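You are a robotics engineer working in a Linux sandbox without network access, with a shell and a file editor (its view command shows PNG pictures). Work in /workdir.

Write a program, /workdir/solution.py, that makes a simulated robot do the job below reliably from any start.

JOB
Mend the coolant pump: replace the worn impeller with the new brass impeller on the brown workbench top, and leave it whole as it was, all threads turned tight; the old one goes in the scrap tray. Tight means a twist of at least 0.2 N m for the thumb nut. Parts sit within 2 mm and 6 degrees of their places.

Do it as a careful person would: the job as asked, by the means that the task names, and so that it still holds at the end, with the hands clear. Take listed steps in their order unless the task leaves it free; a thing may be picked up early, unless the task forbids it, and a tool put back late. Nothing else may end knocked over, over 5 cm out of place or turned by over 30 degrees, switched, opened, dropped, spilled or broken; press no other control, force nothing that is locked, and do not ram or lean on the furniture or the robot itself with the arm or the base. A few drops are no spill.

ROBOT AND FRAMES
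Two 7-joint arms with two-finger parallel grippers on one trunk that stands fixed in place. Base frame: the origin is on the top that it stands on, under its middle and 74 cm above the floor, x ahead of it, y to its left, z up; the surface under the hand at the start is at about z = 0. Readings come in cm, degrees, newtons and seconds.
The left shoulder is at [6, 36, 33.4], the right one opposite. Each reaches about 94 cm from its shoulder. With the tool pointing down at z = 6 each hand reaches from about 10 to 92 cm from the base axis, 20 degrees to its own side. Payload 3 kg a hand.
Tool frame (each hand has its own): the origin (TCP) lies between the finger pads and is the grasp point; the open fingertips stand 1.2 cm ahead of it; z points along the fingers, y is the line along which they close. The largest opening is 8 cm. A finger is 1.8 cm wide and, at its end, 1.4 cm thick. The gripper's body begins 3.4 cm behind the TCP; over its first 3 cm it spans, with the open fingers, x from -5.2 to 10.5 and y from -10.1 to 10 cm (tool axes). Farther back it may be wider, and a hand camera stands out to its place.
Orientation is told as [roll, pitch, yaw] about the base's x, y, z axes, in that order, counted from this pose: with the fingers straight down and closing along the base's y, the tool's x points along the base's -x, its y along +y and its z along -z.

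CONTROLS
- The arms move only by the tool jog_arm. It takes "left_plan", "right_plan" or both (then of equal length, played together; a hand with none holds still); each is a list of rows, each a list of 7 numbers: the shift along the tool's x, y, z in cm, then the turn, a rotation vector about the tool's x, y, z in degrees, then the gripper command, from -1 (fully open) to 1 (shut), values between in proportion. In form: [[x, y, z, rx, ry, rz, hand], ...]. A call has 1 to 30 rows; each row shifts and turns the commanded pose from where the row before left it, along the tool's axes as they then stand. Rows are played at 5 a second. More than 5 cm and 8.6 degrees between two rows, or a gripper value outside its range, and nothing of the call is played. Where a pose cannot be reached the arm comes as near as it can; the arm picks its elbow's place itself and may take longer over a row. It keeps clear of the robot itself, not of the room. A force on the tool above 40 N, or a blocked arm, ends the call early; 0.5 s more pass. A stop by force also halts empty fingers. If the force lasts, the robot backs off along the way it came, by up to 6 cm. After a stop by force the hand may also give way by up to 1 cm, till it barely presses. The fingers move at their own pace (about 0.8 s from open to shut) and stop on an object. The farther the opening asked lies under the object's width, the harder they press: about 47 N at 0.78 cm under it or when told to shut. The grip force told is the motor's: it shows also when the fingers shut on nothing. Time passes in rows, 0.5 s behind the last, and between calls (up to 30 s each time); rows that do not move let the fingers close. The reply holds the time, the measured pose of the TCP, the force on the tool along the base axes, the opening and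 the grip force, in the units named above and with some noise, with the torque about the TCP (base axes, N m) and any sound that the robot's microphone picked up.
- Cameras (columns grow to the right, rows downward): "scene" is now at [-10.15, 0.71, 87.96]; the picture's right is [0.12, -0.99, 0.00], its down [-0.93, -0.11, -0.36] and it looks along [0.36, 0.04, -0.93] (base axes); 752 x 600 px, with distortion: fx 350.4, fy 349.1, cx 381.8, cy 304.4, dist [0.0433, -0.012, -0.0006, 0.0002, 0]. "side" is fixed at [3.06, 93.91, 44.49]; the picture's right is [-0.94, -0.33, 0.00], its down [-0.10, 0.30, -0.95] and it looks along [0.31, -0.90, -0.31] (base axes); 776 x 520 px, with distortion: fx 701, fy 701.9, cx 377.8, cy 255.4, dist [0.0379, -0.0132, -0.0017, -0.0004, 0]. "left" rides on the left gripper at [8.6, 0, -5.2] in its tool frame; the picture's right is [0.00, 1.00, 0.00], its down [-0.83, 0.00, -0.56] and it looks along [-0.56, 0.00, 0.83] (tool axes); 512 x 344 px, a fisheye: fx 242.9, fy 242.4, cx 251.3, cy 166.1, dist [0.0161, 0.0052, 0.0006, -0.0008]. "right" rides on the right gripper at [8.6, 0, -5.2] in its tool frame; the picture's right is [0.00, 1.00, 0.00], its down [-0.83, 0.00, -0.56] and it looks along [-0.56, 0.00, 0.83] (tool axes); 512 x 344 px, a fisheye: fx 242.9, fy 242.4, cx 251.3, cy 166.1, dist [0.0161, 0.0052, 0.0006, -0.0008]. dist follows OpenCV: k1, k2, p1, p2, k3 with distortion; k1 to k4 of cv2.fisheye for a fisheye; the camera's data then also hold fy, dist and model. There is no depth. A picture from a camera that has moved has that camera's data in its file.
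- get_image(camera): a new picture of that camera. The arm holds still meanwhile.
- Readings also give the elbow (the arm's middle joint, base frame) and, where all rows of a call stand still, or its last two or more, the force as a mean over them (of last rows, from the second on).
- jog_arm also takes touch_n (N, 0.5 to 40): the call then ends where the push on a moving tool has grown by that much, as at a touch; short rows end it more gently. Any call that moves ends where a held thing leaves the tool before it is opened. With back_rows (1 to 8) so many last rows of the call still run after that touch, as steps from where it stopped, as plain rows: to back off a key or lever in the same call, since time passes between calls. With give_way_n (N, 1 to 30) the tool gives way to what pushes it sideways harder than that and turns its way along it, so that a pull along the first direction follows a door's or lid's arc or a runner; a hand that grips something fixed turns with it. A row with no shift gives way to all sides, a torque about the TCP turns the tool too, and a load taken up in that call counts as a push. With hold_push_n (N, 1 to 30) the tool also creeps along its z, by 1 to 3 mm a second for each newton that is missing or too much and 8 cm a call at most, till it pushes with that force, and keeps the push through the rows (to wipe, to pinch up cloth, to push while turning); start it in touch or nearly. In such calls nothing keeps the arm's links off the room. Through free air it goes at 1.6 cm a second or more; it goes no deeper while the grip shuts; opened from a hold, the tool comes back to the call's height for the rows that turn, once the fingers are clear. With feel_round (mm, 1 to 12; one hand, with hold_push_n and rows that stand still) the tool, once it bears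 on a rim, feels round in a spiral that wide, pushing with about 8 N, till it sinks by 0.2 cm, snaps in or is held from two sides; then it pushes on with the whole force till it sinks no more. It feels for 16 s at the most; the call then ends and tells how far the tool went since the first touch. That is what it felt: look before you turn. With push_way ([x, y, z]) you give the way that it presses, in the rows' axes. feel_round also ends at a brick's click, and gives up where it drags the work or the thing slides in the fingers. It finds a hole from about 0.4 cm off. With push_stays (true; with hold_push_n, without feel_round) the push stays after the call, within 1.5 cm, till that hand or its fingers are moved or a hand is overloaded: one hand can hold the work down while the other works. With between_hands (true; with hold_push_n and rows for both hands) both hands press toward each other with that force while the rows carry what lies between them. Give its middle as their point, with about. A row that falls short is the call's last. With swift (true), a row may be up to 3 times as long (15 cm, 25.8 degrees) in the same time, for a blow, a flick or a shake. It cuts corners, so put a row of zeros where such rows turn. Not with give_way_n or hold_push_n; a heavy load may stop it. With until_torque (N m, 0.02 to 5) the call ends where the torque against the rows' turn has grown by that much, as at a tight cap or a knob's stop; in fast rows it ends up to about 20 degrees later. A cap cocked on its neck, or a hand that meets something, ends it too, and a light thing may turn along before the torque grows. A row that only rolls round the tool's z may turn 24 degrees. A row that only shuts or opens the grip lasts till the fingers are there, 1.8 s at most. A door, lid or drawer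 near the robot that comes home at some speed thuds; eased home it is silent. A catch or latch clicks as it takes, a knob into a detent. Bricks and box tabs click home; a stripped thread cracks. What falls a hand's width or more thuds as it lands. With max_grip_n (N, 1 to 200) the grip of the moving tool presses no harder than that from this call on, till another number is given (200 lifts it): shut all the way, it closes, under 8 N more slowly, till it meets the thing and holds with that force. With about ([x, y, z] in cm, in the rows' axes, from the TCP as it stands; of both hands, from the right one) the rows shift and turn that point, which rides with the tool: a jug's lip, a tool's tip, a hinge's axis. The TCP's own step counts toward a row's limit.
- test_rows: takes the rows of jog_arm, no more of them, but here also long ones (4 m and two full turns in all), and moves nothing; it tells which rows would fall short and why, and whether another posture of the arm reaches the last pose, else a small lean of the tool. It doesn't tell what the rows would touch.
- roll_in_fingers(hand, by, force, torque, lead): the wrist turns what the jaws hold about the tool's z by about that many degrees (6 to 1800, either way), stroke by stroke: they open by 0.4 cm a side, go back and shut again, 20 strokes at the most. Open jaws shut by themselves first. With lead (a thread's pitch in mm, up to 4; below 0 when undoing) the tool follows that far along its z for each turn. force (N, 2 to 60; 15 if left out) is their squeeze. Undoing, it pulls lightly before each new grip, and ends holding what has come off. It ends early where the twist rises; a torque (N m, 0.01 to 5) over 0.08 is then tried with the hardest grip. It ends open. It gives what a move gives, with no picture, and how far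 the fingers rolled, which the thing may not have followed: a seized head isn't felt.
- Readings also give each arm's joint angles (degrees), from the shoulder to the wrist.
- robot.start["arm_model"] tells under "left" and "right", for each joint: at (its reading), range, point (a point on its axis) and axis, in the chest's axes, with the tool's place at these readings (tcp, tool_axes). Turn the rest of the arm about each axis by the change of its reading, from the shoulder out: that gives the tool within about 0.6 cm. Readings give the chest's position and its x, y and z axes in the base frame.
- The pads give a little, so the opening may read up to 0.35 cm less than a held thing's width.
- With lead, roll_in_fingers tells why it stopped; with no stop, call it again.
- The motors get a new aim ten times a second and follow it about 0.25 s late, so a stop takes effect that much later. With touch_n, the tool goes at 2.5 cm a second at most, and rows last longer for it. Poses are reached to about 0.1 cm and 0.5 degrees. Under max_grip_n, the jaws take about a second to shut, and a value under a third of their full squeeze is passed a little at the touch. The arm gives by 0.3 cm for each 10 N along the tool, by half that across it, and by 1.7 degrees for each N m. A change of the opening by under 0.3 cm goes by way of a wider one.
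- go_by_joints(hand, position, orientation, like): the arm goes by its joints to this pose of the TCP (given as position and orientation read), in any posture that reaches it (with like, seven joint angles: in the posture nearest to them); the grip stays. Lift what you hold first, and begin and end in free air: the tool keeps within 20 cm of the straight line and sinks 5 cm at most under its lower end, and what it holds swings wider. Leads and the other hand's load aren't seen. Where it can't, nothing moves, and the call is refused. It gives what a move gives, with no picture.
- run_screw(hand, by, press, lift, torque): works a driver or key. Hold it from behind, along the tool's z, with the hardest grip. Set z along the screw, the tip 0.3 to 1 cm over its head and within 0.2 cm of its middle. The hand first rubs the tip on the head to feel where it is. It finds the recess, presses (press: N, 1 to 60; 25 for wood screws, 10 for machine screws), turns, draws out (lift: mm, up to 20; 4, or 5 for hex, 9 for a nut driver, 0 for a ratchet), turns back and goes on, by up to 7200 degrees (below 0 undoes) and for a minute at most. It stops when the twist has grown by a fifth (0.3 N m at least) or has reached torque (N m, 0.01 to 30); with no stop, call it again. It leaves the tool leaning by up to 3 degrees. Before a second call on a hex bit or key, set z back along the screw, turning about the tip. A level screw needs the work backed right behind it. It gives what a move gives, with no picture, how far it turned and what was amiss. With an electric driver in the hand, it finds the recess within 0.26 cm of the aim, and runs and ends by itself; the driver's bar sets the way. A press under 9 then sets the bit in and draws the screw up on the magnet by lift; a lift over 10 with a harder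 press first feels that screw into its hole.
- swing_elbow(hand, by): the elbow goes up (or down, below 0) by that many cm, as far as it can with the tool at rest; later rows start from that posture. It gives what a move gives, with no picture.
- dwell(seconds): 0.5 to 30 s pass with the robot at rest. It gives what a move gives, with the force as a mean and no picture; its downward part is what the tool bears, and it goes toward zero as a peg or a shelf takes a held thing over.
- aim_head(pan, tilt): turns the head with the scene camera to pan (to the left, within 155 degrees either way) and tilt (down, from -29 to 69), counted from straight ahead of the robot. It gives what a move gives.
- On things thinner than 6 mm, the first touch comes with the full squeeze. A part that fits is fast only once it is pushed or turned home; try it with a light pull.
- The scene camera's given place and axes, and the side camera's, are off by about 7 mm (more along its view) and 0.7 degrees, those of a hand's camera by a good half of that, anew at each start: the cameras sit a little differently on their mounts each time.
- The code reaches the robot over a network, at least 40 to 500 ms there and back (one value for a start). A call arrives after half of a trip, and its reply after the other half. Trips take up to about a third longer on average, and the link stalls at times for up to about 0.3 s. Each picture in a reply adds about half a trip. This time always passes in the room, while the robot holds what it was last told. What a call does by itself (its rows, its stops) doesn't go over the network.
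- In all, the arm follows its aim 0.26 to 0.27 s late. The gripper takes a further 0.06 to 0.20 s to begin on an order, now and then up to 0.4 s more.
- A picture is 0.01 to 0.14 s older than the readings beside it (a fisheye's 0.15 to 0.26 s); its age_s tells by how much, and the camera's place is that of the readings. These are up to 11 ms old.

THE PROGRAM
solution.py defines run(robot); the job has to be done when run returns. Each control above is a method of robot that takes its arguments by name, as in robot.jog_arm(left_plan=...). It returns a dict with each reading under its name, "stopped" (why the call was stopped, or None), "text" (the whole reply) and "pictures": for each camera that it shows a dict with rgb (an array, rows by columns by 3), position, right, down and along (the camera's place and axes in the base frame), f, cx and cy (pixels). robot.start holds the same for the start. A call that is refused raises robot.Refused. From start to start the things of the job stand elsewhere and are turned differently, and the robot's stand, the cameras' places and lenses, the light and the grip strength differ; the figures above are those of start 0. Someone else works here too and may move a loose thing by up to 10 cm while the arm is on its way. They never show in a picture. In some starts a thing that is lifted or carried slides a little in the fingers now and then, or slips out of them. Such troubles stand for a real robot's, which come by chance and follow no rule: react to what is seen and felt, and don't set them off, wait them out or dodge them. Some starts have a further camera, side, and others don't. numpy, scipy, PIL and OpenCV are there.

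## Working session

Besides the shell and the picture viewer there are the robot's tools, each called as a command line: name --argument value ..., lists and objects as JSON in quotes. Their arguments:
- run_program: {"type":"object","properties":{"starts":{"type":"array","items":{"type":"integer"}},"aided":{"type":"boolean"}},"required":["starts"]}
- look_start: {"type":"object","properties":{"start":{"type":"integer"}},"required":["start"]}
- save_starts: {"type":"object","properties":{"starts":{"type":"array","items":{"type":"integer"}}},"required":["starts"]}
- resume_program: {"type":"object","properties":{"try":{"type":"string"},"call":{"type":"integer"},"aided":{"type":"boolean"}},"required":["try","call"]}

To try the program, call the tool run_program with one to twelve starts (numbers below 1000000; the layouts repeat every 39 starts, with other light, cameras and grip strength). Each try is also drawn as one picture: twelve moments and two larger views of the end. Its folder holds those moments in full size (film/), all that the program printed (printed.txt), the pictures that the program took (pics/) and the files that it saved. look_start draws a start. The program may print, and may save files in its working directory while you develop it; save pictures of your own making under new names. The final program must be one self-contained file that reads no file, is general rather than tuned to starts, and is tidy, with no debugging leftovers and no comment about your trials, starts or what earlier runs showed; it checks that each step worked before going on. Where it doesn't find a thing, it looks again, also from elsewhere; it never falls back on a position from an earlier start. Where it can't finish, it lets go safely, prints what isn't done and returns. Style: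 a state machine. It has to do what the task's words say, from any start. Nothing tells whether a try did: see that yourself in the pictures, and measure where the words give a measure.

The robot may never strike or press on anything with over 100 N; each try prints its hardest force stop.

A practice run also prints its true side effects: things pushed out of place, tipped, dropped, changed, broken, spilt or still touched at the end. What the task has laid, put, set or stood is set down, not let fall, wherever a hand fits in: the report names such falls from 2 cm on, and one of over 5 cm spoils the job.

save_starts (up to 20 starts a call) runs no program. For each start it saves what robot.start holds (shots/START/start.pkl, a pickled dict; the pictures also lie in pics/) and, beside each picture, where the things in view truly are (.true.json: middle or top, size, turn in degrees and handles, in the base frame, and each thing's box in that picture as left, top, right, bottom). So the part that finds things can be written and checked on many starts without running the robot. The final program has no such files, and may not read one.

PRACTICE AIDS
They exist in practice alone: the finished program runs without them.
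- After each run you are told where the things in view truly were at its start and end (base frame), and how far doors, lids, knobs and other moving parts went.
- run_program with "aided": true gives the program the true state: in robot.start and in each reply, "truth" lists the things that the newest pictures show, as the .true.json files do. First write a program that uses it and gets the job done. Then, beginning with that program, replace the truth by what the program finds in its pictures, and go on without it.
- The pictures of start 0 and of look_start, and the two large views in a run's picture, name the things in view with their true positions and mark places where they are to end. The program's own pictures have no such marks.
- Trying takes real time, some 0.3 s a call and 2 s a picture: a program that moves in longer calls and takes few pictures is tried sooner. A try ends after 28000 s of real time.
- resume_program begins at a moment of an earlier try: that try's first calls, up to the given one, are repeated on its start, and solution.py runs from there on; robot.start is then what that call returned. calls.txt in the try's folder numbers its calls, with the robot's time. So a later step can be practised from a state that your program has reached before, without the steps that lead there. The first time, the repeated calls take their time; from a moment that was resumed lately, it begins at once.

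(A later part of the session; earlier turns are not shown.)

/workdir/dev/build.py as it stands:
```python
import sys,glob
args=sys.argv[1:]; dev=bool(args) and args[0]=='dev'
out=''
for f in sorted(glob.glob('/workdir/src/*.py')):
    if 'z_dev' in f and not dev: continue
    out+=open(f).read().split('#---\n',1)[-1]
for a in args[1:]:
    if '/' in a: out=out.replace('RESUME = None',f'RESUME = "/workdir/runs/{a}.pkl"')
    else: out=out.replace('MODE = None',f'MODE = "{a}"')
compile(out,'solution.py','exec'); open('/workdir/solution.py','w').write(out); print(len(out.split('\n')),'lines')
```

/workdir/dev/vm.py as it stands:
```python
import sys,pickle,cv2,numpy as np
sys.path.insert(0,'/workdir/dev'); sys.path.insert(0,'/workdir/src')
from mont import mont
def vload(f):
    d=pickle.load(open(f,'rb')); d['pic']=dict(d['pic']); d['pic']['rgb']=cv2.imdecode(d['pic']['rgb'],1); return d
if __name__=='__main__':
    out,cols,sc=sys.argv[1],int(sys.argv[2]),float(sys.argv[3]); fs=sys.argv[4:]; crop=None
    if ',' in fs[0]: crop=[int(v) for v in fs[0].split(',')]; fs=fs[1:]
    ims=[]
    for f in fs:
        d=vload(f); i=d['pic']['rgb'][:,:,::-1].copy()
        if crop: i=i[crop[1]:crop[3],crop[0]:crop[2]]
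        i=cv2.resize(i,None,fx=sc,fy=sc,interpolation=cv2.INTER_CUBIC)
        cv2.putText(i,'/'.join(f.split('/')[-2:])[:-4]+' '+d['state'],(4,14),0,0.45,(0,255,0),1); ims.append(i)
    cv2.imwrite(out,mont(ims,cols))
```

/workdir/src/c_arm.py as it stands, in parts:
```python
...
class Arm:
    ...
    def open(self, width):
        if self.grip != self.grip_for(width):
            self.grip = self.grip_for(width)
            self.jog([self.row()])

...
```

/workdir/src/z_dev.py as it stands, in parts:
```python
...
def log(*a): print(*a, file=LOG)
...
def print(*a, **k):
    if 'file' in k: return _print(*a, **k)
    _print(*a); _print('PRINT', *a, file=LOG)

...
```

run_program --starts '[2,5,6,7,11,12,13,14,17,18,19,20]' --aided true

```text
start 2: the program crashed; ended at 154 s after 82 calls; force stops 0; side effects: none; picture: runs/027_start2/film.png
truly, at the start (base frame, cm): brass impeller middle [15.5, 7.5, 0.9], turned 161.0 degrees; stage chamber middle [22.5, -10.0, 3.5], turned -90.0 degrees; stage chamber middle [22.5, -10.0, 5.6], turned -90.0 degrees; suction cover middle [22.5, -10.0, 7.9], turned -90.0 degrees; thumb nut middle [22.5, -4.8, 8.7], turned -90.0 degrees; thumb nut middle [22.5, -15.2, 8.7], turned -90.0 degrees; scrap top [33.4, -30.1, 0.4], turned -55.0 degrees; pump leaflet middle [57.9, -13.3, 13.3], turned -94.0 degrees; electric motor middle [59.5, -44.8, 5.6], turned -110.0 degrees; scrap tray middle [33.4, -30.1, 1.5], turned -55.0 degrees; duct tape middle [62.0, -66.0, 2.4], turned -90.0 degrees
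truly, at the end (base frame, cm): brass impeller middle [15.5, 7.5, 0.9], turned 161.0 degrees; stage chamber middle [22.5, -10.0, 3.5], turned -90.0 degrees; stage chamber middle [22.5, -10.0, 5.7], turned -90.0 degrees; suction cover middle [22.5, -10.0, 7.9], turned -90.0 degrees; thumb nut middle [3.7, -47.4, 1.4], turned -72.0 degrees; thumb nut middle [22.5, -15.2, 8.7], turned -90.0 degrees; scrap top [33.4, -30.1, 0.4], turned -55.0 degrees; scrap tray middle [33.4, -30.1, 1.5], turned -55.0 degrees; pump leaflet middle [57.9, -13.3, 13.3], turned -94.0 degrees
Traceback (most recent call last):
  File "solution.py", line 1291, in run
    state = JOB.step(state)
  File "solution.py", line 736, in step
    return getattr(self, state.name.lower())()
           ~~~~~~~~~~~~~~~~~~~~~~~~~~~~~~~~~^^
  File "solution.py", line 1421, in choose
    return rain(s)
  File "solution.py", line 1395, in rain
    T = [t for t in SPY.truth if mine(t)]
                                 ~~~~^^^
  File "solution.py", line 1392, in mine
    c = np.array(t['centre'])
                 ~^^^^^^^^^^
KeyError: 'centre'

start 5: the program crashed; ended at 174 s after 94 calls; force stops 0; side effects: none; picture: runs/027_start5/film.png
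truly, at the start (base frame, cm): brass impeller middle [26.5, -0.6, 0.9], turned -44.0 degrees; stage chamber middle [27.5, -15.0, 3.5], turned -90.0 degrees; stage chamber middle [27.5, -15.0, 5.6], turned -90.0 degrees; suction cover middle [27.5, -15.0, 7.9], turned -90.0 degrees; thumb nut middle [27.5, -9.8, 8.7], turned -90.0 degrees; thumb nut middle [27.5, -20.2, 8.7], turned -90.0 degrees; scrap top [31.7, -35.8, 0.4], turned -122.0 degrees; pump leaflet middle [59.1, -17.3, 13.3], turned -96.0 degrees; electric motor middle [64.5, -49.8, 5.6], turned -110.0 degrees; scrap tray middle [31.7, -35.8, 1.5], turned -122.0 degrees
truly, at the end (base frame, cm): brass impeller middle [26.5, -0.6, 0.9], turned -44.0 degrees; stage chamber middle [27.5, -15.0, 3.5], turned -90.0 degrees; stage chamber middle [27.5, -15.0, 5.7], turned -90.0 degrees; suction cover middle [27.5, -15.0, 7.9], turned -90.0 degrees; thumb nut middle [48.9, -6.5, 0.8], turned 117.0 degrees; thumb nut middle [27.5, -20.2, 8.7], turned -90.0 degrees; scrap top [31.7, -35.8, 0.4], turned -122.0 degrees; pump leaflet middle [59.1, -17.3, 13.3], turned -96.0 degrees
Traceback (most recent call last):
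  File "solution.py", line 1291, in run
    state = JOB.step(state)
  File "solution.py", line 736, in step
    return getattr(self, state.name.lower())()
           ~~~~~~~~~~~~~~~~~~~~~~~~~~~~~~~~~^^
  File "solution.py", line 1421, in choose
    return rain(s)
  File "solution.py", line 1395, in rain
    T = [t for t in SPY.truth if mine(t)]
                                 ~~~~^^^
  File "solution.py", line 1392, in mine
    c = np.array(t['centre'])
                 ~^^^^^^^^^^
KeyError: 'centre'

start 6: the program crashed; ended at 162 s after 95 calls; force stops 0; side effects: none; picture: runs/027_start6/film.png
truly, at the start (base frame, cm): brass impeller middle [24.5, 1.9, 0.9], turned 24.0 degrees; stage chamber middle [27.5, -15.0, 3.5], turned -90.0 degrees; stage chamber middle [27.5, -15.0, 5.6], turned -90.0 degrees; suction cover middle [27.5, -15.0, 7.9], turned -90.0 degrees; thumb nut middle [27.5, -9.8, 8.7], turned -90.0 degrees; thumb nut middle [27.5, -20.2, 8.7], turned -90.0 degrees; scrap top [35.0, -39.5, 0.4], turned -89.0 degrees; pump leaflet middle [55.2, -7.8, 13.3], turned -104.0 degrees; electric motor middle [64.5, -49.8, 5.6], turned -110.0 degrees; scrap tray middle [35.0, -39.5, 1.5], turned -89.0 degrees
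truly, at the end (base frame, cm): brass impeller middle [24.5, 1.9, 0.9], turned 24.0 degrees; stage chamber middle [27.5, -15.0, 3.5], turned -90.0 degrees; stage chamber middle [27.5, -15.0, 5.7], turned -90.0 degrees; suction cover middle [27.5, -15.0, 7.9], turned -90.0 degrees; thumb nut middle [45.1, 5.9, 0.8], turned 125.0 degrees; thumb nut middle [27.5, -20.2, 8.7], turned -90.0 degrees; scrap top [35.0, -39.5, 0.4], turned -89.0 degrees; pump leaflet middle [55.2, -7.8, 13.3], turned -104.0 degrees
Traceback (most recent call last):
  File "solution.py", line 1291, in run
    state = JOB.step(state)
  File "solution.py", line 736, in step
    return getattr(self, state.name.lower())()
           ~~~~~~~~~~~~~~~~~~~~~~~~~~~~~~~~~^^
  File "solution.py", line 1421, in choose
    return rain(s)
  File "solution.py", line 1395, in rain
    T = [t for t in SPY.truth if mine(t)]
                                 ~~~~^^^
  File "solution.py", line 1392, in mine
    c = np.array(t['centre'])
                 ~^^^^^^^^^^
KeyError: 'centre'

start 7: the program crashed; ended at 158 s after 82 calls; force stops 0; side effects: none; picture: runs/027_start7/film.png
truly, at the start (base frame, cm): brass impeller middle [9.7, -12.1, 0.9], turned 138.0 degrees; stage chamber middle [22.5, -10.0, 3.5], turned -90.0 degrees; stage chamber middle [22.5, -10.0, 5.6], turned -90.0 degrees; suction cover middle [22.5, -10.0, 7.9], turned -90.0 degrees; thumb nut middle [22.5, -4.8, 8.7], turned -90.0 degrees; thumb nut middle [22.5, -15.2, 8.7], turned -90.0 degrees; scrap top [26.9, -37.5, 0.4], turned -72.0 degrees; pump leaflet middle [56.8, -1.4, 13.3], turned -78.0 degrees; scrap tray middle [26.9, -37.5, 1.5], turned -72.0 degrees; electric motor middle [59.5, -44.8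, 5.6], turned -110.0 degrees
truly, at the end (base frame, cm): brass impeller middle [9.7, -12.1, 0.9], turned 138.0 degrees; stage chamber middle [22.5, -10.0, 3.5], turned -90.0 degrees; stage chamber middle [22.5, -10.0, 5.7], turned -90.0 degrees; suction cover middle [22.5, -10.0, 7.9], turned -90.0 degrees; thumb nut middle [27.2, -4.7, 1.4], turned -75.0 degrees; thumb nut middle [22.5, -15.2, 8.7], turned -90.0 degrees; scrap top [26.9, -37.5, 0.4], turned -72.0 degrees; pump leaflet middle [56.8, -1.4, 13.3], turned -78.0 degrees; scrap tray middle [26.9, -37.5, 1.5], turned -72.0 degrees
Traceback (most recent call last):
  File "solution.py", line 1291, in run
    state = JOB.step(state)
  File "solution.py", line 736, in step
    return getattr(self, state.name.lower())()
           ~~~~~~~~~~~~~~~~~~~~~~~~~~~~~~~~~^^
  File "solution.py", line 1421, in choose
    return rain(s)
  File "solution.py", line 1395, in rain
    T = [t for t in SPY.truth if mine(t)]
                                 ~~~~^^^
  File "solution.py", line 1392, in mine
    c = np.array(t['centre'])
                 ~^^^^^^^^^^
KeyError: 'centre'

start 11: the program crashed; ended at 165 s after 89 calls; force stops 0; side effects: none; picture: runs/027_start11/film.png
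truly, at the start (base frame, cm): brass impeller middle [36.1, 3.4, 0.9], turned -98.0 degrees; stage chamber middle [27.5, -15.0, 3.5], turned -90.0 degrees; stage chamber middle [27.5, -15.0, 5.6], turned -90.0 degrees; suction cover middle [27.5, -15.0, 7.9], turned -90.0 degrees; thumb nut middle [27.5, -9.8, 8.7], turned -90.0 degrees; thumb nut middle [27.5, -20.2, 8.7], turned -90.0 degrees; scrap top [26.8, -38.7, 0.4], turned -55.0 degrees; pump leaflet middle [54.9, -15.4, 13.3], turned -101.0 degrees; scrap tray middle [26.8, -38.7, 1.5], turned -55.0 degrees; electric motor middle [64.5, -49.8, 5.6], turned -110.0 degrees
truly, at the end (base frame, cm): brass impeller middle [36.1, 3.4, 0.9], turned -98.0 degrees; stage chamber middle [27.5, -15.0, 3.5], turned -90.0 degrees; stage chamber middle [27.5, -15.0, 5.7], turned -90.0 degrees; suction cover middle [27.5, -15.0, 7.9], turned -90.0 degrees; thumb nut middle [43.9, -2.8, 0.8], turned -14.0 degrees; thumb nut middle [27.5, -20.2, 8.7], turned -90.0 degrees; scrap top [26.8, -38.7, 0.4], turned -55.0 degrees; pump leaflet middle [54.9, -15.4, 13.3], turned -101.0 degrees
Traceback (most recent call last):
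  File "solution.py", line 1291, in run
    state = JOB.step(state)
  File "solution.py", line 736, in step
    return getattr(self, state.name.lower())()
           ~~~~~~~~~~~~~~~~~~~~~~~~~~~~~~~~~^^
  File "solution.py", line 1421, in choose
    return rain(s)
  File "solution.py", line 1395, in rain
    T = [t for t in SPY.truth if mine(t)]
                                 ~~~~^^^
  File "solution.py", line 1392, in mine
    c = np.array(t['centre'])
                 ~^^^^^^^^^^
KeyError: 'centre'

start 12: the program crashed; ended at 182 s after 97 calls; force stops 0; side effects: none; picture: runs/027_start12/film.png
truly, at the start (base frame, cm): brass impeller middle [15.6, -0.6, 0.9], turned 118.0 degrees; stage chamber middle [27.5, -20.0, 3.5], turned -90.0 degrees; stage chamber middle [27.5, -20.0, 5.6], turned -90.0 degrees; suction cover middle [27.5, -20.0, 7.9], turned -90.0 degrees; thumb nut middle [27.5, -14.8, 8.7], turned -90.0 degrees; thumb nut middle [27.5, -25.2, 8.7], turned -90.0 degrees; scrap top [45.8, -47.4, 0.4], turned -66.0 degrees; pump leaflet middle [58.7, -10.5, 13.3], turned -78.0 degrees; scrap tray middle [45.8, -47.4, 1.5], turned -66.0 degrees; electric motor middle [64.5, -54.8, 5.6], turned -110.0 degrees
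truly, at the end (base frame, cm): brass impeller middle [15.6, -0.6, 0.9], turned 118.0 degrees; stage chamber middle [27.5, -20.0, 3.5], turned -90.0 degrees; stage chamber middle [27.5, -20.0, 5.7], turned -90.0 degrees; suction cover middle [27.5, -20.0, 7.9], turned -90.0 degrees; thumb nut middle [43.6, -2.5, 0.8], turned -24.0 degrees; thumb nut middle [27.5, -25.2, 8.7], turned -90.0 degrees; scrap top [45.8, -47.4, 0.4], turned -66.0 degrees; pump leaflet middle [58.7, -10.5, 13.3], turned -78.0 degrees
Traceback (most recent call last):
  File "solution.py", line 1291, in run
    state = JOB.step(state)
  File "solution.py", line 736, in step
    return getattr(self, state.name.lower())()
           ~~~~~~~~~~~~~~~~~~~~~~~~~~~~~~~~~^^
  File "solution.py", line 1421, in choose
    return rain(s)
  File "solution.py", line 1395, in rain
    T = [t for t in SPY.truth if mine(t)]
                                 ~~~~^^^
  File "solution.py", line 1392, in mine
    c = np.array(t['centre'])
                 ~^^^^^^^^^^
KeyError: 'centre'

start 13: the program crashed; ended at 178 s after 95 calls; force stops 0; side effects: none; picture: runs/027_start13/film.png
truly, at the start (base frame, cm): brass impeller middle [9.9, 0.1, 0.9], turned 84.0 degrees; stage chamber middle [22.5, -20.0, 3.5], turned -90.0 degrees; stage chamber middle [22.5, -20.0, 5.6], turned -90.0 degrees; suction cover middle [22.5, -20.0, 7.9], turned -90.0 degrees; thumb nut middle [22.5, -14.8, 8.7], turned -90.0 degrees; thumb nut middle [22.5, -25.2, 8.7], turned -90.0 degrees; scrap top [24.6, -38.9, 0.4], turned -79.0 degrees; pump leaflet middle [55.6, -16.4, 13.3], turned -104.0 degrees; scrap tray middle [24.6, -38.9, 1.5], turned -79.0 degrees; electric motor middle [59.5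, -54.8, 5.6], turned -110.0 degrees; water pump pliers middle [62.9, 29.9, 0.8], turned -98.0 degrees
truly, at the end (base frame, cm): brass impeller middle [9.9, 0.1, 0.9], turned 84.0 degrees; stage chamber middle [22.5, -20.0, 3.5], turned -90.0 degrees; stage chamber middle [22.5, -20.0, 5.7], turned -90.0 degrees; suction cover middle [22.5, -20.0, 7.9], turned -90.0 degrees; thumb nut middle [41.5, -11.7, 1.1], turned -52.0 degrees; thumb nut middle [22.5, -25.2, 8.7], turned -90.0 degrees; scrap top [24.6, -38.9, 0.4], turned -79.0 degrees; pump leaflet middle [55.6, -16.4, 13.3], turned -104.0 degrees
Traceback (most recent call last):
  File "solution.py", line 1291, in run
    state = JOB.step(state)
  File "solution.py", line 736, in step
    return getattr(self, state.name.lower())()
           ~~~~~~~~~~~~~~~~~~~~~~~~~~~~~~~~~^^
  File "solution.py", line 1421, in choose
    return rain(s)
  File "solution.py", line 1395, in rain
    T = [t for t in SPY.truth if mine(t)]
                                 ~~~~^^^
  File "solution.py", line 1392, in mine
    c = np.array(t['centre'])
                 ~^^^^^^^^^^
KeyError: 'centre'

start 14: the program crashed; ended at 165 s after 83 calls; force stops 0; side effects: none; picture: runs/027_start14/film.png
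truly, at the start (base frame, cm): brass impeller middle [27.2, 5.2, 0.9], turned 146.0 degrees; stage chamber middle [27.5, -15.0, 3.5], turned -90.0 degrees; stage chamber middle [27.5, -15.0, 5.6], turned -90.0 degrees; suction cover middle [27.5, -15.0, 7.9], turned -90.0 degrees; thumb nut middle [27.5, -9.8, 8.7], turned -90.0 degrees; thumb nut middle [27.5, -20.2, 8.7], turned -90.0 degrees; scrap top [29.8, -38.6, 0.4], turned -88.0 degrees; pump leaflet middle [55.5, -3.1, 13.3], turned -103.0 degrees; scrap tray middle [29.8, -38.6, 1.5], turned -88.0 degrees; electric motor middle [64.5, -49.8, 5.6], turned -110.0 degrees
truly, at the end (base frame, cm): brass impeller middle [27.2, 5.2, 0.9], turned 146.0 degrees; stage chamber middle [27.5, -15.0, 3.5], turned -90.0 degrees; stage chamber middle [27.5, -15.0, 5.7], turned -90.0 degrees; suction cover middle [27.5, -15.0, 7.9], turned -90.0 degrees; thumb nut middle [75.3, -24.2, 0.8], turned -127.0 degrees; thumb nut middle [27.5, -20.2, 8.7], turned -90.0 degrees; scrap top [29.8, -38.6, 0.4], turned -88.0 degrees; scrap tray middle [29.8, -38.6, 1.5], turned -88.0 degrees; pump leaflet middle [55.5, -3.1, 13.3], turned -103.0 degrees
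Traceback (most recent call last):
  File "solution.py", line 1291, in run
    state = JOB.step(state)
  File "solution.py", line 736, in step
    return getattr(self, state.name.lower())()
           ~~~~~~~~~~~~~~~~~~~~~~~~~~~~~~~~~^^
  File "solution.py", line 1421, in choose
    return rain(s)
  File "solution.py", line 1395, in rain
    T = [t for t in SPY.truth if mine(t)]
                                 ~~~~^^^
  File "solution.py", line 1392, in mine
    c = np.array(t['centre'])
                 ~^^^^^^^^^^
KeyError: 'centre'

start 17: the program crashed; ended at 191 s after 94 calls; force stops 0; side effects: none; picture: runs/027_start17/film.png
truly, at the start (base frame, cm): brass impeller middle [13.3, -1.9, 0.9], turned 54.0 degrees; stage chamber middle [27.5, -15.0, 3.5], turned -90.0 degrees; stage chamber middle [27.5, -15.0, 5.6], turned -90.0 degrees; suction cover middle [27.5, -15.0, 7.9], turned -90.0 degrees; thumb nut middle [27.5, -9.8, 8.7], turned -90.0 degrees; thumb nut middle [27.5, -20.2, 8.7], turned -90.0 degrees; scrap top [36.8, -37.3, 0.4], turned -116.0 degrees; pump leaflet middle [62.0, -9.0, 13.3], turned -90.0 degrees; electric motor middle [64.5, -49.8, 5.6], turned -110.0 degrees; scrap tray middle [36.8, -37.3, 1.5], turned -116.0 degrees
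truly, at the end (base frame, cm): brass impeller middle [13.3, -1.9, 0.9], turned 54.0 degrees; stage chamber middle [27.5, -15.0, 3.5], turned -90.0 degrees; stage chamber middle [27.5, -15.0, 5.7], turned -90.0 degrees; suction cover middle [27.5, -15.0, 7.9], turned -90.0 degrees; thumb nut middle [17.5, -16.8, 0.8], turned 85.0 degrees; thumb nut middle [27.5, -20.2, 8.7], turned -90.0 degrees; scrap top [36.8, -37.3, 0.4], turned -116.0 degrees; scrap tray middle [36.8, -37.3, 1.5], turned -116.0 degrees
Traceback (most recent call last):
  File "solution.py", line 1291, in run
    state = JOB.step(state)
  File "solution.py", line 736, in step
    return getattr(self, state.name.lower())()
           ~~~~~~~~~~~~~~~~~~~~~~~~~~~~~~~~~^^
  File "solution.py", line 1421, in choose
    return rain(s)
  File "solution.py", line 1395, in rain
    T = [t for t in SPY.truth if mine(t)]
                                 ~~~~^^^
  File "solution.py", line 1392, in mine
    c = np.array(t['centre'])
                 ~^^^^^^^^^^
KeyError: 'centre'

start 18: the program crashed; ended at 193 s after 94 calls; force stops 0; side effects: none; picture: runs/027_start18/film.png
truly, at the start (base frame, cm): brass impeller middle [33.1, -5.5, 0.9], turned -106.0 degrees; stage chamber middle [27.5, -20.0, 3.5], turned -90.0 degrees; stage chamber middle [27.5, -20.0, 5.6], turned -90.0 degrees; suction cover middle [27.5, -20.0, 7.9], turned -90.0 degrees; thumb nut middle [27.5, -14.8, 8.7], turned -90.0 degrees; thumb nut middle [27.5, -25.2, 8.7], turned -90.0 degrees; scrap top [33.4, -45.3, 0.4], turned -55.0 degrees; scrap tray middle [33.4, -45.3, 1.5], turned -55.0 degrees; pump leaflet middle [61.6, -15.9, 13.3], turned -94.0 degrees; electric motor middle [64.5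, -54.8, 5.6], turned -110.0 degrees
truly, at the end (base frame, cm): brass impeller middle [33.1, -5.5, 0.9], turned -106.0 degrees; stage chamber middle [27.5, -20.0, 3.5], turned -90.0 degrees; stage chamber middle [27.5, -20.0, 5.7], turned -90.0 degrees; suction cover middle [27.5, -20.0, 7.9], turned -90.0 degrees; thumb nut middle [50.6, -12.6, 0.8], turned 126.0 degrees; thumb nut middle [27.5, -25.2, 8.7], turned -90.0 degrees; scrap top [33.4, -45.3, 0.4], turned -55.0 degrees; pump leaflet middle [61.6, -15.9, 13.3], turned -94.0 degrees
Traceback (most recent call last):
  File "solution.py", line 1291, in run
    state = JOB.step(state)
  File "solution.py", line 736, in step
    return getattr(self, state.name.lower())()
           ~~~~~~~~~~~~~~~~~~~~~~~~~~~~~~~~~^^
  File "solution.py", line 1421, in choose
    return rain(s)
  File "solution.py", line 1395, in rain
    T = [t for t in SPY.truth if mine(t)]
                                 ~~~~^^^
  File "solution.py", line 1392, in mine
    c = np.array(t['centre'])
                 ~^^^^^^^^^^
KeyError: 'centre'

start 19: the program crashed; ended at 173 s after 82 calls; force stops 0; side effects: none; picture: runs/027_start19/film.png
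truly, at the start (base frame, cm): brass impeller middle [12.6, -12.4, 0.9], turned -44.0 degrees; stage chamber middle [27.5, -20.0, 3.5], turned -90.0 degrees; stage chamber middle [27.5, -20.0, 5.6], turned -90.0 degrees; suction cover middle [27.5, -20.0, 7.9], turned -90.0 degrees; thumb nut middle [27.5, -14.8, 8.7], turned -90.0 degrees; thumb nut middle [27.5, -25.2, 8.7], turned -90.0 degrees; scrap top [36.6, -39.6, 0.4], turned -88.0 degrees; pump leaflet middle [59.0, -9.3, 13.3], turned -86.0 degrees; electric motor middle [64.5, -54.8, 5.6], turned -110.0 degrees; scrap tray middle [36.6, -39.6, 1.5], turned -88.0 degrees
truly, at the end (base frame, cm): brass impeller middle [12.6, -12.4, 0.9], turned -44.0 degrees; stage chamber middle [27.5, -20.0, 3.5], turned -90.0 degrees; stage chamber middle [27.5, -20.0, 5.7], turned -90.0 degrees; suction cover middle [27.5, -20.0, 7.9], turned -90.0 degrees; thumb nut middle [12.1, -17.2, 0.8], turned -77.0 degrees; thumb nut middle [27.5, -25.2, 8.7], turned -90.0 degrees; scrap top [36.6, -39.6, 0.4], turned -88.0 degrees; scrap tray middle [36.6, -39.6, 1.5], turned -88.0 degrees; pump leaflet middle [59.0, -9.3, 13.3], turned -86.0 degrees
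Traceback (most recent call last):
  File "solution.py", line 1291, in run
    state = JOB.step(state)
  File "solution.py", line 736, in step
    return getattr(self, state.name.lower())()
           ~~~~~~~~~~~~~~~~~~~~~~~~~~~~~~~~~^^
  File "solution.py", line 1421, in choose
    return rain(s)
  File "solution.py", line 1395, in rain
    T = [t for t in SPY.truth if mine(t)]
                                 ~~~~^^^
  File "solution.py", line 1392, in mine
    c = np.array(t['centre'])
                 ~^^^^^^^^^^
KeyError: 'centre'

start 20: the program crashed; ended at 161 s after 95 calls; force stops 0; side effects: none; picture: runs/027_start20/film.png
truly, at the start (base frame, cm): brass impeller middle [24.1, 2.1, 0.9], turned -92.0 degrees; stage chamber middle [27.5, -15.0, 3.5], turned -90.0 degrees; stage chamber middle [27.5, -15.0, 5.6], turned -90.0 degrees; suction cover middle [27.5, -15.0, 7.9], turned -90.0 degrees; thumb nut middle [27.5, -9.8, 8.7], turned -90.0 degrees; thumb nut middle [27.5, -20.2, 8.7], turned -90.0 degrees; scrap top [36.4, -34.8, 0.4], turned -76.0 degrees; pump leaflet middle [61.2, -9.7, 13.3], turned -86.0 degrees; electric motor middle [64.5, -49.8, 5.6], turned -110.0 degrees; scrap tray middle [36.4, -34.8, 1.5], turned -76.0 degrees
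truly, at the end (base frame, cm): brass impeller middle [24.1, 2.1, 0.9], turned -92.0 degrees; stage chamber middle [27.5, -15.0, 3.5], turned -90.0 degrees; stage chamber middle [27.5, -15.0, 5.7], turned -90.0 degrees; suction cover middle [27.5, -15.0, 7.9], turned -90.0 degrees; thumb nut middle [37.7, 2.0, 0.8], turned 113.0 degrees; thumb nut middle [27.5, -20.2, 8.7], turned -90.0 degrees; scrap top [36.4, -34.8, 0.4], turned -76.0 degrees; pump leaflet middle [61.2, -9.7, 13.3], turned -86.0 degrees
Traceback (most recent call last):
  File "solution.py", line 1291, in run
    state = JOB.step(state)
  File "solution.py", line 736, in step
    return getattr(self, state.name.lower())()
           ~~~~~~~~~~~~~~~~~~~~~~~~~~~~~~~~~^^
  File "solution.py", line 1421, in choose
    return rain(s)
  File "solution.py", line 1395, in rain
    T = [t for t in SPY.truth if mine(t)]
                                 ~~~~^^^
  File "solution.py", line 1392, in mine
    c = np.array(t['centre'])
                 ~^^^^^^^^^^
KeyError: 'centre'
```

```bash
cd /workdir; sed -i "s/        c = np.array(t\['centre'\])\r\?$/        c = np.array(t.get('centre', [0, 0, 0]))/" src/z_dev.py; grep -n "t.get('centre'" src/z_dev.py; python dev/build.py dev rain; cd dev; python - <<'EOF'
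from vm import *
import glob
for r in sorted(glob.glob('/workdir/runs/027_*')):
    f=sorted(glob.glob(r+'/v*.pkl'))[-1]; d=vload(f)
    print(r[-8:],[ (t['centre'],t['tilt']) for t in d['truth'] if t['name']=='thumb nut' and t['centre'][2]<8],[l.strip() for l in open(r+'/log.txt') if l.startswith(('LEANED','PRINT','noview'))])
EOF
```

```text
169:        c = np.array(t.get('centre', [0, 0, 0]))
1425 lines
_start11 [([43.9, -2.8, 0.8], 0)] ['LEANED [0.3, -63.3, -42.1] [3.6, -49.9, 55.2, 168.2, 146.1, 23.8, -111.3]']
_start12 [([43.6, -2.5, 0.8], 0)] ['LEANED [-0.1, -70.1, -45.8] [-15.6, -54.9, 74.1, 160.1, 156.0, 37.1, -109.9]']
_start13 [([41.5, -11.7, 1.1], 45)] ['LEANED [-0.1, -70.1, -49.3] [-8.7, -54.5, 72.0, 161.7, 156.2, 35.8, -110.9]']
_start14 [([75.3, -24.2, 0.8], 0)] []
_start17 [([17.5, -16.8, 0.8], 180)] ['LEANED [-0.3, -69.9, -77.7] [13.4, -55.3, 75.9, 158.2, 155.2, 37.8, -108.5]']
_start18 [([50.6, -12.6, 0.8], 180)] ['LEANED [0.6, -70.3, -46.9] [-27.7, -45.1, 80.3, 147.7, 158.3, 34.1, -119.0]']
_start19 [([12.1, -17.2, 0.8], 180)] []
7_start2 [([3.7, -47.4, 1.4], 90)] []
_start20 [([37.7, 2.0, 0.8], 180)] ['LEANED [1.1, -70.2, -47.9] [3.7, -54.4, 62.2, 169.7, 158.6, 31.1, -116.7]']
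7_start5 [([48.9, -6.5, 0.8], 180)] ['LEANED [0.0, -69.9, -44.6] [-34.2, -58.7, 85.3, 146.9, 154.4, 39.5, -102.8]']
7_start6 [([45.1, 5.9, 0.8], 180)] ['LEANED [0.3, -69.9, -37.7] [-2.2, -60.0, 63.3, 173.0, 155.4, 30.6, -108.8]']
7_start7 [([27.2, -4.7, 1.4], 0)] []
```

run_program --starts '[5]' --aided true

```text
start 5: the program ran to its end; ended at 736 s after 472 calls; force stops 0; side effects: pu cover was dropped, not set down; pu nut was dropped, not set down; pu nut was dropped, not set down; pu chamber was dropped, not set down; pu chamber was dropped, not set down; picture: runs/028_start5/film.png
truly, at the start (base frame, cm): brass impeller middle [26.5, -0.6, 0.9], turned -44.0 degrees; stage chamber middle [27.5, -15.0, 3.5], turned -90.0 degrees; stage chamber middle [27.5, -15.0, 5.6], turned -90.0 degrees; suction cover middle [27.5, -15.0, 7.9], turned -90.0 degrees; thumb nut middle [27.5, -9.8, 8.7], turned -90.0 degrees; thumb nut middle [27.5, -20.2, 8.7], turned -90.0 degrees; scrap top [31.7, -35.8, 0.4], turned -122.0 degrees; pump leaflet middle [59.1, -17.3, 13.3], turned -96.0 degrees; electric motor middle [64.5, -49.8, 5.6], turned -110.0 degrees; scrap tray middle [31.7, -35.8, 1.5], turned -122.0 degrees
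truly, at the end (base frame, cm): brass impeller middle [26.5, -0.6, 0.9], turned -44.0 degrees; stage chamber middle [44.8, -10.7, 2.1], turned 83.0 degrees; brass impeller middle [23.9, -24.2, 1.3], turned -106.0 degrees; stage chamber middle [15.7, 6.6, 1.3], turned 73.0 degrees; suction cover middle [45.8, -16.6, 1.3], turned -71.0 degrees; thumb nut middle [40.1, -21.6, 0.8], turned -14.0 degrees; thumb nut middle [44.5, -1.1, 0.8], turned 118.0 degrees; worn impeller middle [13.3, -4.8, 0.9], turned -45.0 degrees; scrap top [31.7, -35.8, 0.4], turned -122.0 degrees; scrap tray middle [31.7, -35.8, 1.5], turned -122.0 degrees; pump leaflet middle [59.1, -17.3, 13.3], turned -96.0 degrees
```

run_program --starts '[2,6,7,11,12,13,17,19,20,22]' --aided true

```text
start 2: the program crashed; ended at 429 s after 281 calls; force stops 0; side effects: none; picture: runs/029_start2/film.png
truly, at the start (base frame, cm): brass impeller middle [15.5, 7.5, 0.9], turned 161.0 degrees; stage chamber middle [22.5, -10.0, 3.5], turned -90.0 degrees; stage chamber middle [22.5, -10.0, 5.6], turned -90.0 degrees; suction cover middle [22.5, -10.0, 7.9], turned -90.0 degrees; thumb nut middle [22.5, -4.8, 8.7], turned -90.0 degrees; thumb nut middle [22.5, -15.2, 8.7], turned -90.0 degrees; scrap top [33.4, -30.1, 0.4], turned -55.0 degrees; pump leaflet middle [57.9, -13.3, 13.3], turned -94.0 degrees; electric motor middle [59.5, -44.8, 5.6], turned -110.0 degrees; scrap tray middle [33.4, -30.1, 1.5], turned -55.0 degrees; duct tape middle [62.0, -66.0, 2.4], turned -90.0 degrees
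truly, at the end (base frame, cm): brass impeller middle [15.5, 7.5, 0.9], turned 161.0 degrees; stage chamber middle [22.5, -10.0, 3.5], turned -90.0 degrees; brass impeller middle [22.5, -10.0, 5.3], turned -90.0 degrees; stage chamber middle [24.6, -9.4, 5.1], turned -72.0 degrees; suction cover middle [13.0, -13.0, 1.3], turned 97.0 degrees; thumb nut middle [10.8, 0.7, 0.8], turned -86.0 degrees; thumb nut middle [39.9, 6.2, 0.8], turned 114.0 degrees; scrap top [33.4, -30.1, 0.4], turned -55.0 degrees; scrap tray middle [33.4, -30.1, 1.5], turned -55.0 degrees; pump leaflet middle [57.9, -13.3, 13.3], turned -94.0 degrees
choose: stopped in row 7 (left hand): the held thing left the tool; the commanded pose is now the measured one
on the pump

start 6: the program crashed; ended at 560 s after 384 calls; force stops 0; side effects: none; picture: runs/029_start6/film.png
truly, at the start (base frame, cm): brass impeller middle [24.5, 1.9, 0.9], turned 24.0 degrees; stage chamber middle [27.5, -15.0, 3.5], turned -90.0 degrees; stage chamber middle [27.5, -15.0, 5.6], turned -90.0 degrees; suction cover middle [27.5, -15.0, 7.9], turned -90.0 degrees; thumb nut middle [27.5, -9.8, 8.7], turned -90.0 degrees; thumb nut middle [27.5, -20.2, 8.7], turned -90.0 degrees; scrap top [35.0, -39.5, 0.4], turned -89.0 degrees; pump leaflet middle [55.2, -7.8, 13.3], turned -104.0 degrees; electric motor middle [64.5, -49.8, 5.6], turned -110.0 degrees; scrap tray middle [35.0, -39.5, 1.5], turned -89.0 degrees
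truly, at the end (base frame, cm): brass impeller middle [24.5, 1.9, 0.9], turned 24.0 degrees; stage chamber middle [27.4, -14.5, 5.2], turned -65.0 degrees; brass impeller middle [32.3, -27.5, 0.9], turned -28.0 degrees; stage chamber middle [15.1, 26.0, 1.3], turned 97.0 degrees; suction cover middle [38.1, -13.6, 1.3], turned -88.0 degrees; thumb nut middle [22.7, -10.0, 1.4], turned -81.0 degrees; thumb nut middle [47.1, 2.8, 1.4], turned 127.0 degrees; scrap top [35.0, -39.5, 0.4], turned -89.0 degrees; pump leaflet middle [55.6, -7.9, 13.3], turned -104.0 degrees; scrap tray middle [35.0, -39.5, 1.5], turned -89.0 degrees
on the pump

start 7: the program ran to its end; ended at 696 s after 680 calls; force stops 0; side effects: pu worn was dropped, not set down; pu chamber was dropped, not set down; pu nut was dropped, not set down; pu chamber was dropped, not set down; pu cover was dropped, not set down; pu impeller was dropped, not set down; picture: runs/029_start7/film.png
truly, at the start (base frame, cm): brass impeller middle [9.7, -12.1, 0.9], turned 138.0 degrees; stage chamber middle [22.5, -10.0, 3.5], turned -90.0 degrees; stage chamber middle [22.5, -10.0, 5.6], turned -90.0 degrees; suction cover middle [22.5, -10.0, 7.9], turned -90.0 degrees; thumb nut middle [22.5, -4.8, 8.7], turned -90.0 degrees; thumb nut middle [22.5, -15.2, 8.7], turned -90.0 degrees; scrap top [26.9, -37.5, 0.4], turned -72.0 degrees; pump leaflet middle [56.8, -1.4, 13.3], turned -78.0 degrees; scrap tray middle [26.9, -37.5, 1.5], turned -72.0 degrees; electric motor middle [59.5, -44.8, 5.6], turned -110.0 degrees
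truly, at the end (base frame, cm): brass impeller middle [9.7, -12.1, 0.9], turned 138.0 degrees; stage chamber middle [31.2, 4.7, 3.6], turned 80.0 degrees; brass impeller middle [35.7, -13.4, 0.9], turned -22.0 degrees; stage chamber middle [31.2, 4.9, 1.3], turned 94.0 degrees; suction cover middle [44.4, -19.6, 1.3], turned -61.0 degrees; thumb nut middle [47.4, -11.8, 0.8], turned 127.0 degrees; thumb nut middle [68.5, -43.1, 0.8], turned -59.0 degrees; worn impeller middle [42.2, -11.6, 0.9], turned -1.0 degrees; scrap top [26.9, -37.5, 0.4], turned -72.0 degrees; pump leaflet middle [56.8, -1.4, 13.3], turned -78.0 degrees
choose: the left hand does not reach [ 24.   4.  29. -61.]
pick: the impeller is out of reach
pick: the impeller is out of reach
pick: the impeller is out of reach
pick: the impeller is out of reach
pick: the impeller is out of reach
Not done: the impeller is not on the pump; the chamber is not on the pump; the impeller is not on the pump; the chamber is not on the pump; the cover is not on the pump; the thumb nut is not on the pump; the thumb nut is not on the pump; the thumb nuts are not done up

start 11: the program ran to its end; ended at 613 s after 406 calls; force stops 0; side effects: pu nut on the floor; picture: runs/029_start11/film.png
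truly, at the start (base frame, cm): brass impeller middle [36.1, 3.4, 0.9], turned -98.0 degrees; stage chamber middle [27.5, -15.0, 3.5], turned -90.0 degrees; stage chamber middle [27.5, -15.0, 5.6], turned -90.0 degrees; suction cover middle [27.5, -15.0, 7.9], turned -90.0 degrees; thumb nut middle [27.5, -9.8, 8.7], turned -90.0 degrees; thumb nut middle [27.5, -20.2, 8.7], turned -90.0 degrees; scrap top [26.8, -38.7, 0.4], turned -55.0 degrees; pump leaflet middle [54.9, -15.4, 13.3], turned -101.0 degrees; scrap tray middle [26.8, -38.7, 1.5], turned -55.0 degrees; electric motor middle [64.5, -49.8, 5.6], turned -110.0 degrees
truly, at the end (base frame, cm): brass impeller middle [36.2, 3.4, 0.9], turned -99.0 degrees; stage chamber middle [27.5, -15.0, 3.5], turned -90.0 degrees; brass impeller middle [23.0, 5.9, 0.9], turned -26.0 degrees; stage chamber middle [30.1, 4.8, 1.3], turned 123.0 degrees; suction cover middle [19.7, -9.9, 2.1], turned 165.0 degrees; thumb nut middle [78.7, 53.8, -72.6], turned -22.0 degrees; thumb nut middle [33.0, -9.5, 1.4], turned 72.0 degrees; scrap top [26.8, -38.7, 0.4], turned -55.0 degrees; pump leaflet middle [55.2, -15.5, 13.3], turned -101.0 degrees; scrap tray middle [26.8, -38.7, 1.5], turned -55.0 degrees
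lift_off: the fingers do not get round the chamber
lift_off: the fingers do not get round the chamber
lift_off: the fingers do not get round the chamber
lift_off: the fingers do not get round the chamber
lift_off: the fingers do not get round the chamber
Not done: the impeller is not on the pump; the chamber is not on the pump; the cover is not on the pump; the thumb nut is not on the pump; the thumb nut is not on the pump; the worn impeller is not in the scrap tray; the thumb nuts are not done up

start 12: the program crashed; ended at 499 s after 302 calls; force stops 0; side effects: none; picture: runs/029_start12/film.png
truly, at the start (base frame, cm): brass impeller middle [15.6, -0.6, 0.9], turned 118.0 degrees; stage chamber middle [27.5, -20.0, 3.5], turned -90.0 degrees; stage chamber middle [27.5, -20.0, 5.6], turned -90.0 degrees; suction cover middle [27.5, -20.0, 7.9], turned -90.0 degrees; thumb nut middle [27.5, -14.8, 8.7], turned -90.0 degrees; thumb nut middle [27.5, -25.2, 8.7], turned -90.0 degrees; scrap top [45.8, -47.4, 0.4], turned -66.0 degrees; pump leaflet middle [58.7, -10.5, 13.3], turned -78.0 degrees; scrap tray middle [45.8, -47.4, 1.5], turned -66.0 degrees; electric motor middle [64.5, -54.8, 5.6], turned -110.0 degrees
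truly, at the end (base frame, cm): brass impeller middle [15.6, -0.6, 0.9], turned 118.0 degrees; stage chamber middle [27.5, -20.0, 3.5], turned -90.0 degrees; brass impeller middle [27.5, -20.0, 5.3], turned -90.0 degrees; stage chamber middle [27.9, -14.5, 6.4], turned -46.0 degrees; suction cover middle [31.5, -11.1, 1.8], turned -59.0 degrees; thumb nut middle [46.4, -7.1, 0.8], turned 133.0 degrees; thumb nut middle [44.8, -20.4, 0.8], turned 105.0 degrees; scrap top [45.8, -47.4, 0.4], turned -66.0 degrees; pump leaflet middle [58.7, -10.5, 13.3], turned -78.0 degrees
on the pump

start 13: the program ran to its end; ended at 787 s after 526 calls; force stops 0; side effects: pu worn was dropped, not set down; pu nut was dropped, not set down; pu chamber was dropped, not set down; pu nut was dropped, not set down; pu cover was dropped, not set down; pu impeller was dropped, not set down; picture: runs/029_start13/film.png
truly, at the start (base frame, cm): brass impeller middle [9.9, 0.1, 0.9], turned 84.0 degrees; stage chamber middle [22.5, -20.0, 3.5], turned -90.0 degrees; stage chamber middle [22.5, -20.0, 5.6], turned -90.0 degrees; suction cover middle [22.5, -20.0, 7.9], turned -90.0 degrees; thumb nut middle [22.5, -14.8, 8.7], turned -90.0 degrees; thumb nut middle [22.5, -25.2, 8.7], turned -90.0 degrees; scrap top [24.6, -38.9, 0.4], turned -79.0 degrees; pump leaflet middle [55.6, -16.4, 13.3], turned -104.0 degrees; scrap tray middle [24.6, -38.9, 1.5], turned -79.0 degrees; electric motor middle [59.5, -54.8, 5.6], turned -110.0 degrees; water pump pliers middle [62.9, 29.9, 0.8], turned -98.0 degrees
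truly, at the end (base frame, cm): brass impeller middle [9.9, 0.1, 0.9], turned 84.0 degrees; stage chamber middle [32.2, -29.0, 1.6], turned -127.0 degrees; brass impeller middle [8.7, -7.3, 0.9], turned -42.0 degrees; stage chamber middle [17.2, 18.6, 1.3], turned -21.0 degrees; suction cover middle [36.1, -23.9, 1.3], turned 90.0 degrees; thumb nut middle [37.4, -0.7, 0.8], turned 114.0 degrees; thumb nut middle [42.5, 0.7, 0.8], turned 107.0 degrees; worn impeller middle [33.2, -5.3, 0.9], turned -4.0 degrees; scrap top [24.6, -38.9, 0.4], turned -79.0 degrees; scrap tray middle [24.6, -38.9, 1.5], turned -79.0 degrees; pump leaflet middle [55.6, -16.4, 13.3], turned -104.0 degrees

start 17: the program ran to its end; ended at 795 s after 500 calls; force stops 0; side effects: pu nut on the floor; pu worn was dropped, not set down; pu chamber was dropped, not set down; pu cover was dropped, not set down; pu chamber was dropped, not set down; pu nut was dropped, not set down; picture: runs/029_start17/film.png
truly, at the start (base frame, cm): brass impeller middle [13.3, -1.9, 0.9], turned 54.0 degrees; stage chamber middle [27.5, -15.0, 3.5], turned -90.0 degrees; stage chamber middle [27.5, -15.0, 5.6], turned -90.0 degrees; suction cover middle [27.5, -15.0, 7.9], turned -90.0 degrees; thumb nut middle [27.5, -9.8, 8.7], turned -90.0 degrees; thumb nut middle [27.5, -20.2, 8.7], turned -90.0 degrees; scrap top [36.8, -37.3, 0.4], turned -116.0 degrees; pump leaflet middle [62.0, -9.0, 13.3], turned -90.0 degrees; electric motor middle [64.5, -49.8, 5.6], turned -110.0 degrees; scrap tray middle [36.8, -37.3, 1.5], turned -116.0 degrees
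truly, at the end (base frame, cm): brass impeller middle [13.3, -1.9, 0.9], turned 54.0 degrees; stage chamber middle [20.5, -12.1, 2.3], turned -174.0 degrees; brass impeller middle [20.3, -13.5, 1.5], turned -86.0 degrees; stage chamber middle [35.7, 1.1, 1.3], turned 97.0 degrees; suction cover middle [40.0, -14.6, 1.3], turned -56.0 degrees; thumb nut middle [16.3, -13.1, 0.8], turned -72.0 degrees; thumb nut middle [65.3, 287.7, -73.2], turned -73.0 degrees; worn impeller middle [29.9, -3.5, 0.9], turned 84.0 degrees; scrap top [36.8, -37.3, 0.4], turned -116.0 degrees; scrap tray middle [36.8, -37.3, 1.5], turned -116.0 degrees; pump leaflet middle [62.0, -9.0, 13.3], turned -90.0 degrees
choose: stopped in row 1 (left hand): the held thing left the tool; the commanded pose is now the measured one

start 19: the program ran to its end; ended at 843 s after 496 calls; force stops 0; side effects: pu impeller was dropped, not set down; pu chamber was dropped, not set down; pu cover was dropped, not set down; pu chamber was dropped, not set down; pu nut was dropped, not set down; pu nut was dropped, not set down; picture: runs/029_start19/film.png
truly, at the start (base frame, cm): brass impeller middle [12.6, -12.4, 0.9], turned -44.0 degrees; stage chamber middle [27.5, -20.0, 3.5], turned -90.0 degrees; stage chamber middle [27.5, -20.0, 5.6], turned -90.0 degrees; suction cover middle [27.5, -20.0, 7.9], turned -90.0 degrees; thumb nut middle [27.5, -14.8, 8.7], turned -90.0 degrees; thumb nut middle [27.5, -25.2, 8.7], turned -90.0 degrees; scrap top [36.6, -39.6, 0.4], turned -88.0 degrees; pump leaflet middle [59.0, -9.3, 13.3], turned -86.0 degrees; electric motor middle [64.5, -54.8, 5.6], turned -110.0 degrees; scrap tray middle [36.6, -39.6, 1.5], turned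 -88.0 degrees
truly, at the end (base frame, cm): brass impeller middle [12.6, -12.4, 0.9], turned -44.0 degrees; stage chamber middle [26.8, -1.7, 1.3], turned 85.0 degrees; brass impeller middle [36.9, -16.5, 1.2], turned -6.0 degrees; stage chamber middle [19.3, -20.1, 1.7], turned 34.0 degrees; suction cover middle [41.2, -19.6, 1.3], turned -77.0 degrees; thumb nut middle [44.8, -12.6, 0.8], turned -118.0 degrees; thumb nut middle [20.6, -24.4, 1.4], turned -111.0 degrees; worn impeller middle [33.7, -28.4, 1.8], turned 159.0 degrees; scrap top [36.6, -39.6, 0.4], turned -88.0 degrees; scrap tray middle [36.6, -39.6, 1.5], turned -88.0 degrees; pump leaflet middle [59.0, -9.3, 13.3], turned -86.0 degrees

start 20: the program ran to its end; ended at 603 s after 618 calls; force stops 0; side effects: pu cover was dropped, not set down; pu chamber was dropped, not set down; pu impeller was dropped, not set down; pu nut was dropped, not set down; pu nut was dropped, not set down; picture: runs/029_start20/film.png
truly, at the start (base frame, cm): brass impeller middle [24.1, 2.1, 0.9], turned -92.0 degrees; stage chamber middle [27.5, -15.0, 3.5], turned -90.0 degrees; stage chamber middle [27.5, -15.0, 5.6], turned -90.0 degrees; suction cover middle [27.5, -15.0, 7.9], turned -90.0 degrees; thumb nut middle [27.5, -9.8, 8.7], turned -90.0 degrees; thumb nut middle [27.5, -20.2, 8.7], turned -90.0 degrees; scrap top [36.4, -34.8, 0.4], turned -76.0 degrees; pump leaflet middle [61.2, -9.7, 13.3], turned -86.0 degrees; electric motor middle [64.5, -49.8, 5.6], turned -110.0 degrees; scrap tray middle [36.4, -34.8, 1.5], turned -76.0 degrees
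truly, at the end (base frame, cm): brass impeller middle [24.1, 2.1, 0.9], turned -92.0 degrees; stage chamber middle [-2.1, -11.5, 1.3], turned 55.0 degrees; brass impeller middle [49.3, -9.7, 1.5], turned 63.0 degrees; stage chamber middle [27.3, 7.9, 1.3], turned 72.0 degrees; suction cover middle [47.4, -13.5, 1.3], turned -61.0 degrees; thumb nut middle [32.3, 8.0, 0.8], turned 108.0 degrees; thumb nut middle [30.6, -25.1, 0.8], turned 29.0 degrees; worn impeller middle [27.5, -15.0, 3.1], turned -90.0 degrees; scrap top [36.4, -34.8, 0.4], turned -76.0 degrees
choose: the left hand does not reach [  -3.  -14.   29. -330.]
inspect: the left hand does not reach [  25.  -18.   14. -125.]
inspect: the left hand does not reach [  25.  -18.   14. -125.]
inspect: the left hand does not reach [  25.  -18.   14. -125.]
inspect: the left hand does not reach [  25.  -18.   14. -125.]
inspect: the left hand does not reach [  25.  -18.   14. -125.]
Not done: the chamber is not on the pump; the impeller is not on the pump; the chamber is not on the pump; the cover is not on the pump; the thumb nut is not on the pump; the thumb nut is not on the pump; the worn impeller is not in the scrap tray; the thumb nuts are not done up

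start 22: the program ran to its end; ended at 672 s after 422 calls; force stops 0; side effects: pu nut on the floor; pu worn was dropped, not set down; pu cover was dropped, not set down; pu impeller was dropped, not set down; pu chamber was dropped, not set down; pu nut was dropped, not set down; picture: runs/029_start22/film.png
truly, at the start (base frame, cm): brass impeller middle [26.5, 9.5, 0.9], turned 18.0 degrees; stage chamber middle [27.5, -15.0, 3.5], turned -90.0 degrees; stage chamber middle [27.5, -15.0, 5.6], turned -90.0 degrees; suction cover middle [27.5, -15.0, 7.9], turned -90.0 degrees; thumb nut middle [27.5, -9.8, 8.7], turned -90.0 degrees; thumb nut middle [27.5, -20.2, 8.7], turned -90.0 degrees; scrap top [35.5, -34.4, 0.4], turned -89.0 degrees; pump leaflet middle [58.8, -16.1, 13.3], turned -89.0 degrees; scrap tray middle [35.5, -34.4, 1.5], turned -89.0 degrees; electric motor middle [64.5, -49.8, 5.6], turned -110.0 degrees
truly, at the end (base frame, cm): brass impeller middle [26.5, 9.8, 0.9], turned 17.0 degrees; stage chamber middle [27.0, 4.1, 1.3], turned 97.0 degrees; brass impeller middle [47.7, -21.2, 0.9], turned 177.0 degrees; stage chamber middle [5.7, -8.1, 1.3], turned -77.0 degrees; suction cover middle [40.8, -15.1, 1.3], turned -54.0 degrees; thumb nut middle [-4.9, -118.8, -73.2], turned -167.0 degrees; thumb nut middle [47.6, -38.8, 0.8], turned -115.0 degrees; worn impeller middle [34.6, -6.4, 1.4], turned -12.0 degrees; scrap top [35.5, -34.4, 0.4], turned -89.0 degrees; pump leaflet middle [59.2, -16.1, 13.3], turned -89.0 degrees; scrap tray middle [35.5, -34.4, 1.5], turned -89.0 degrees
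```

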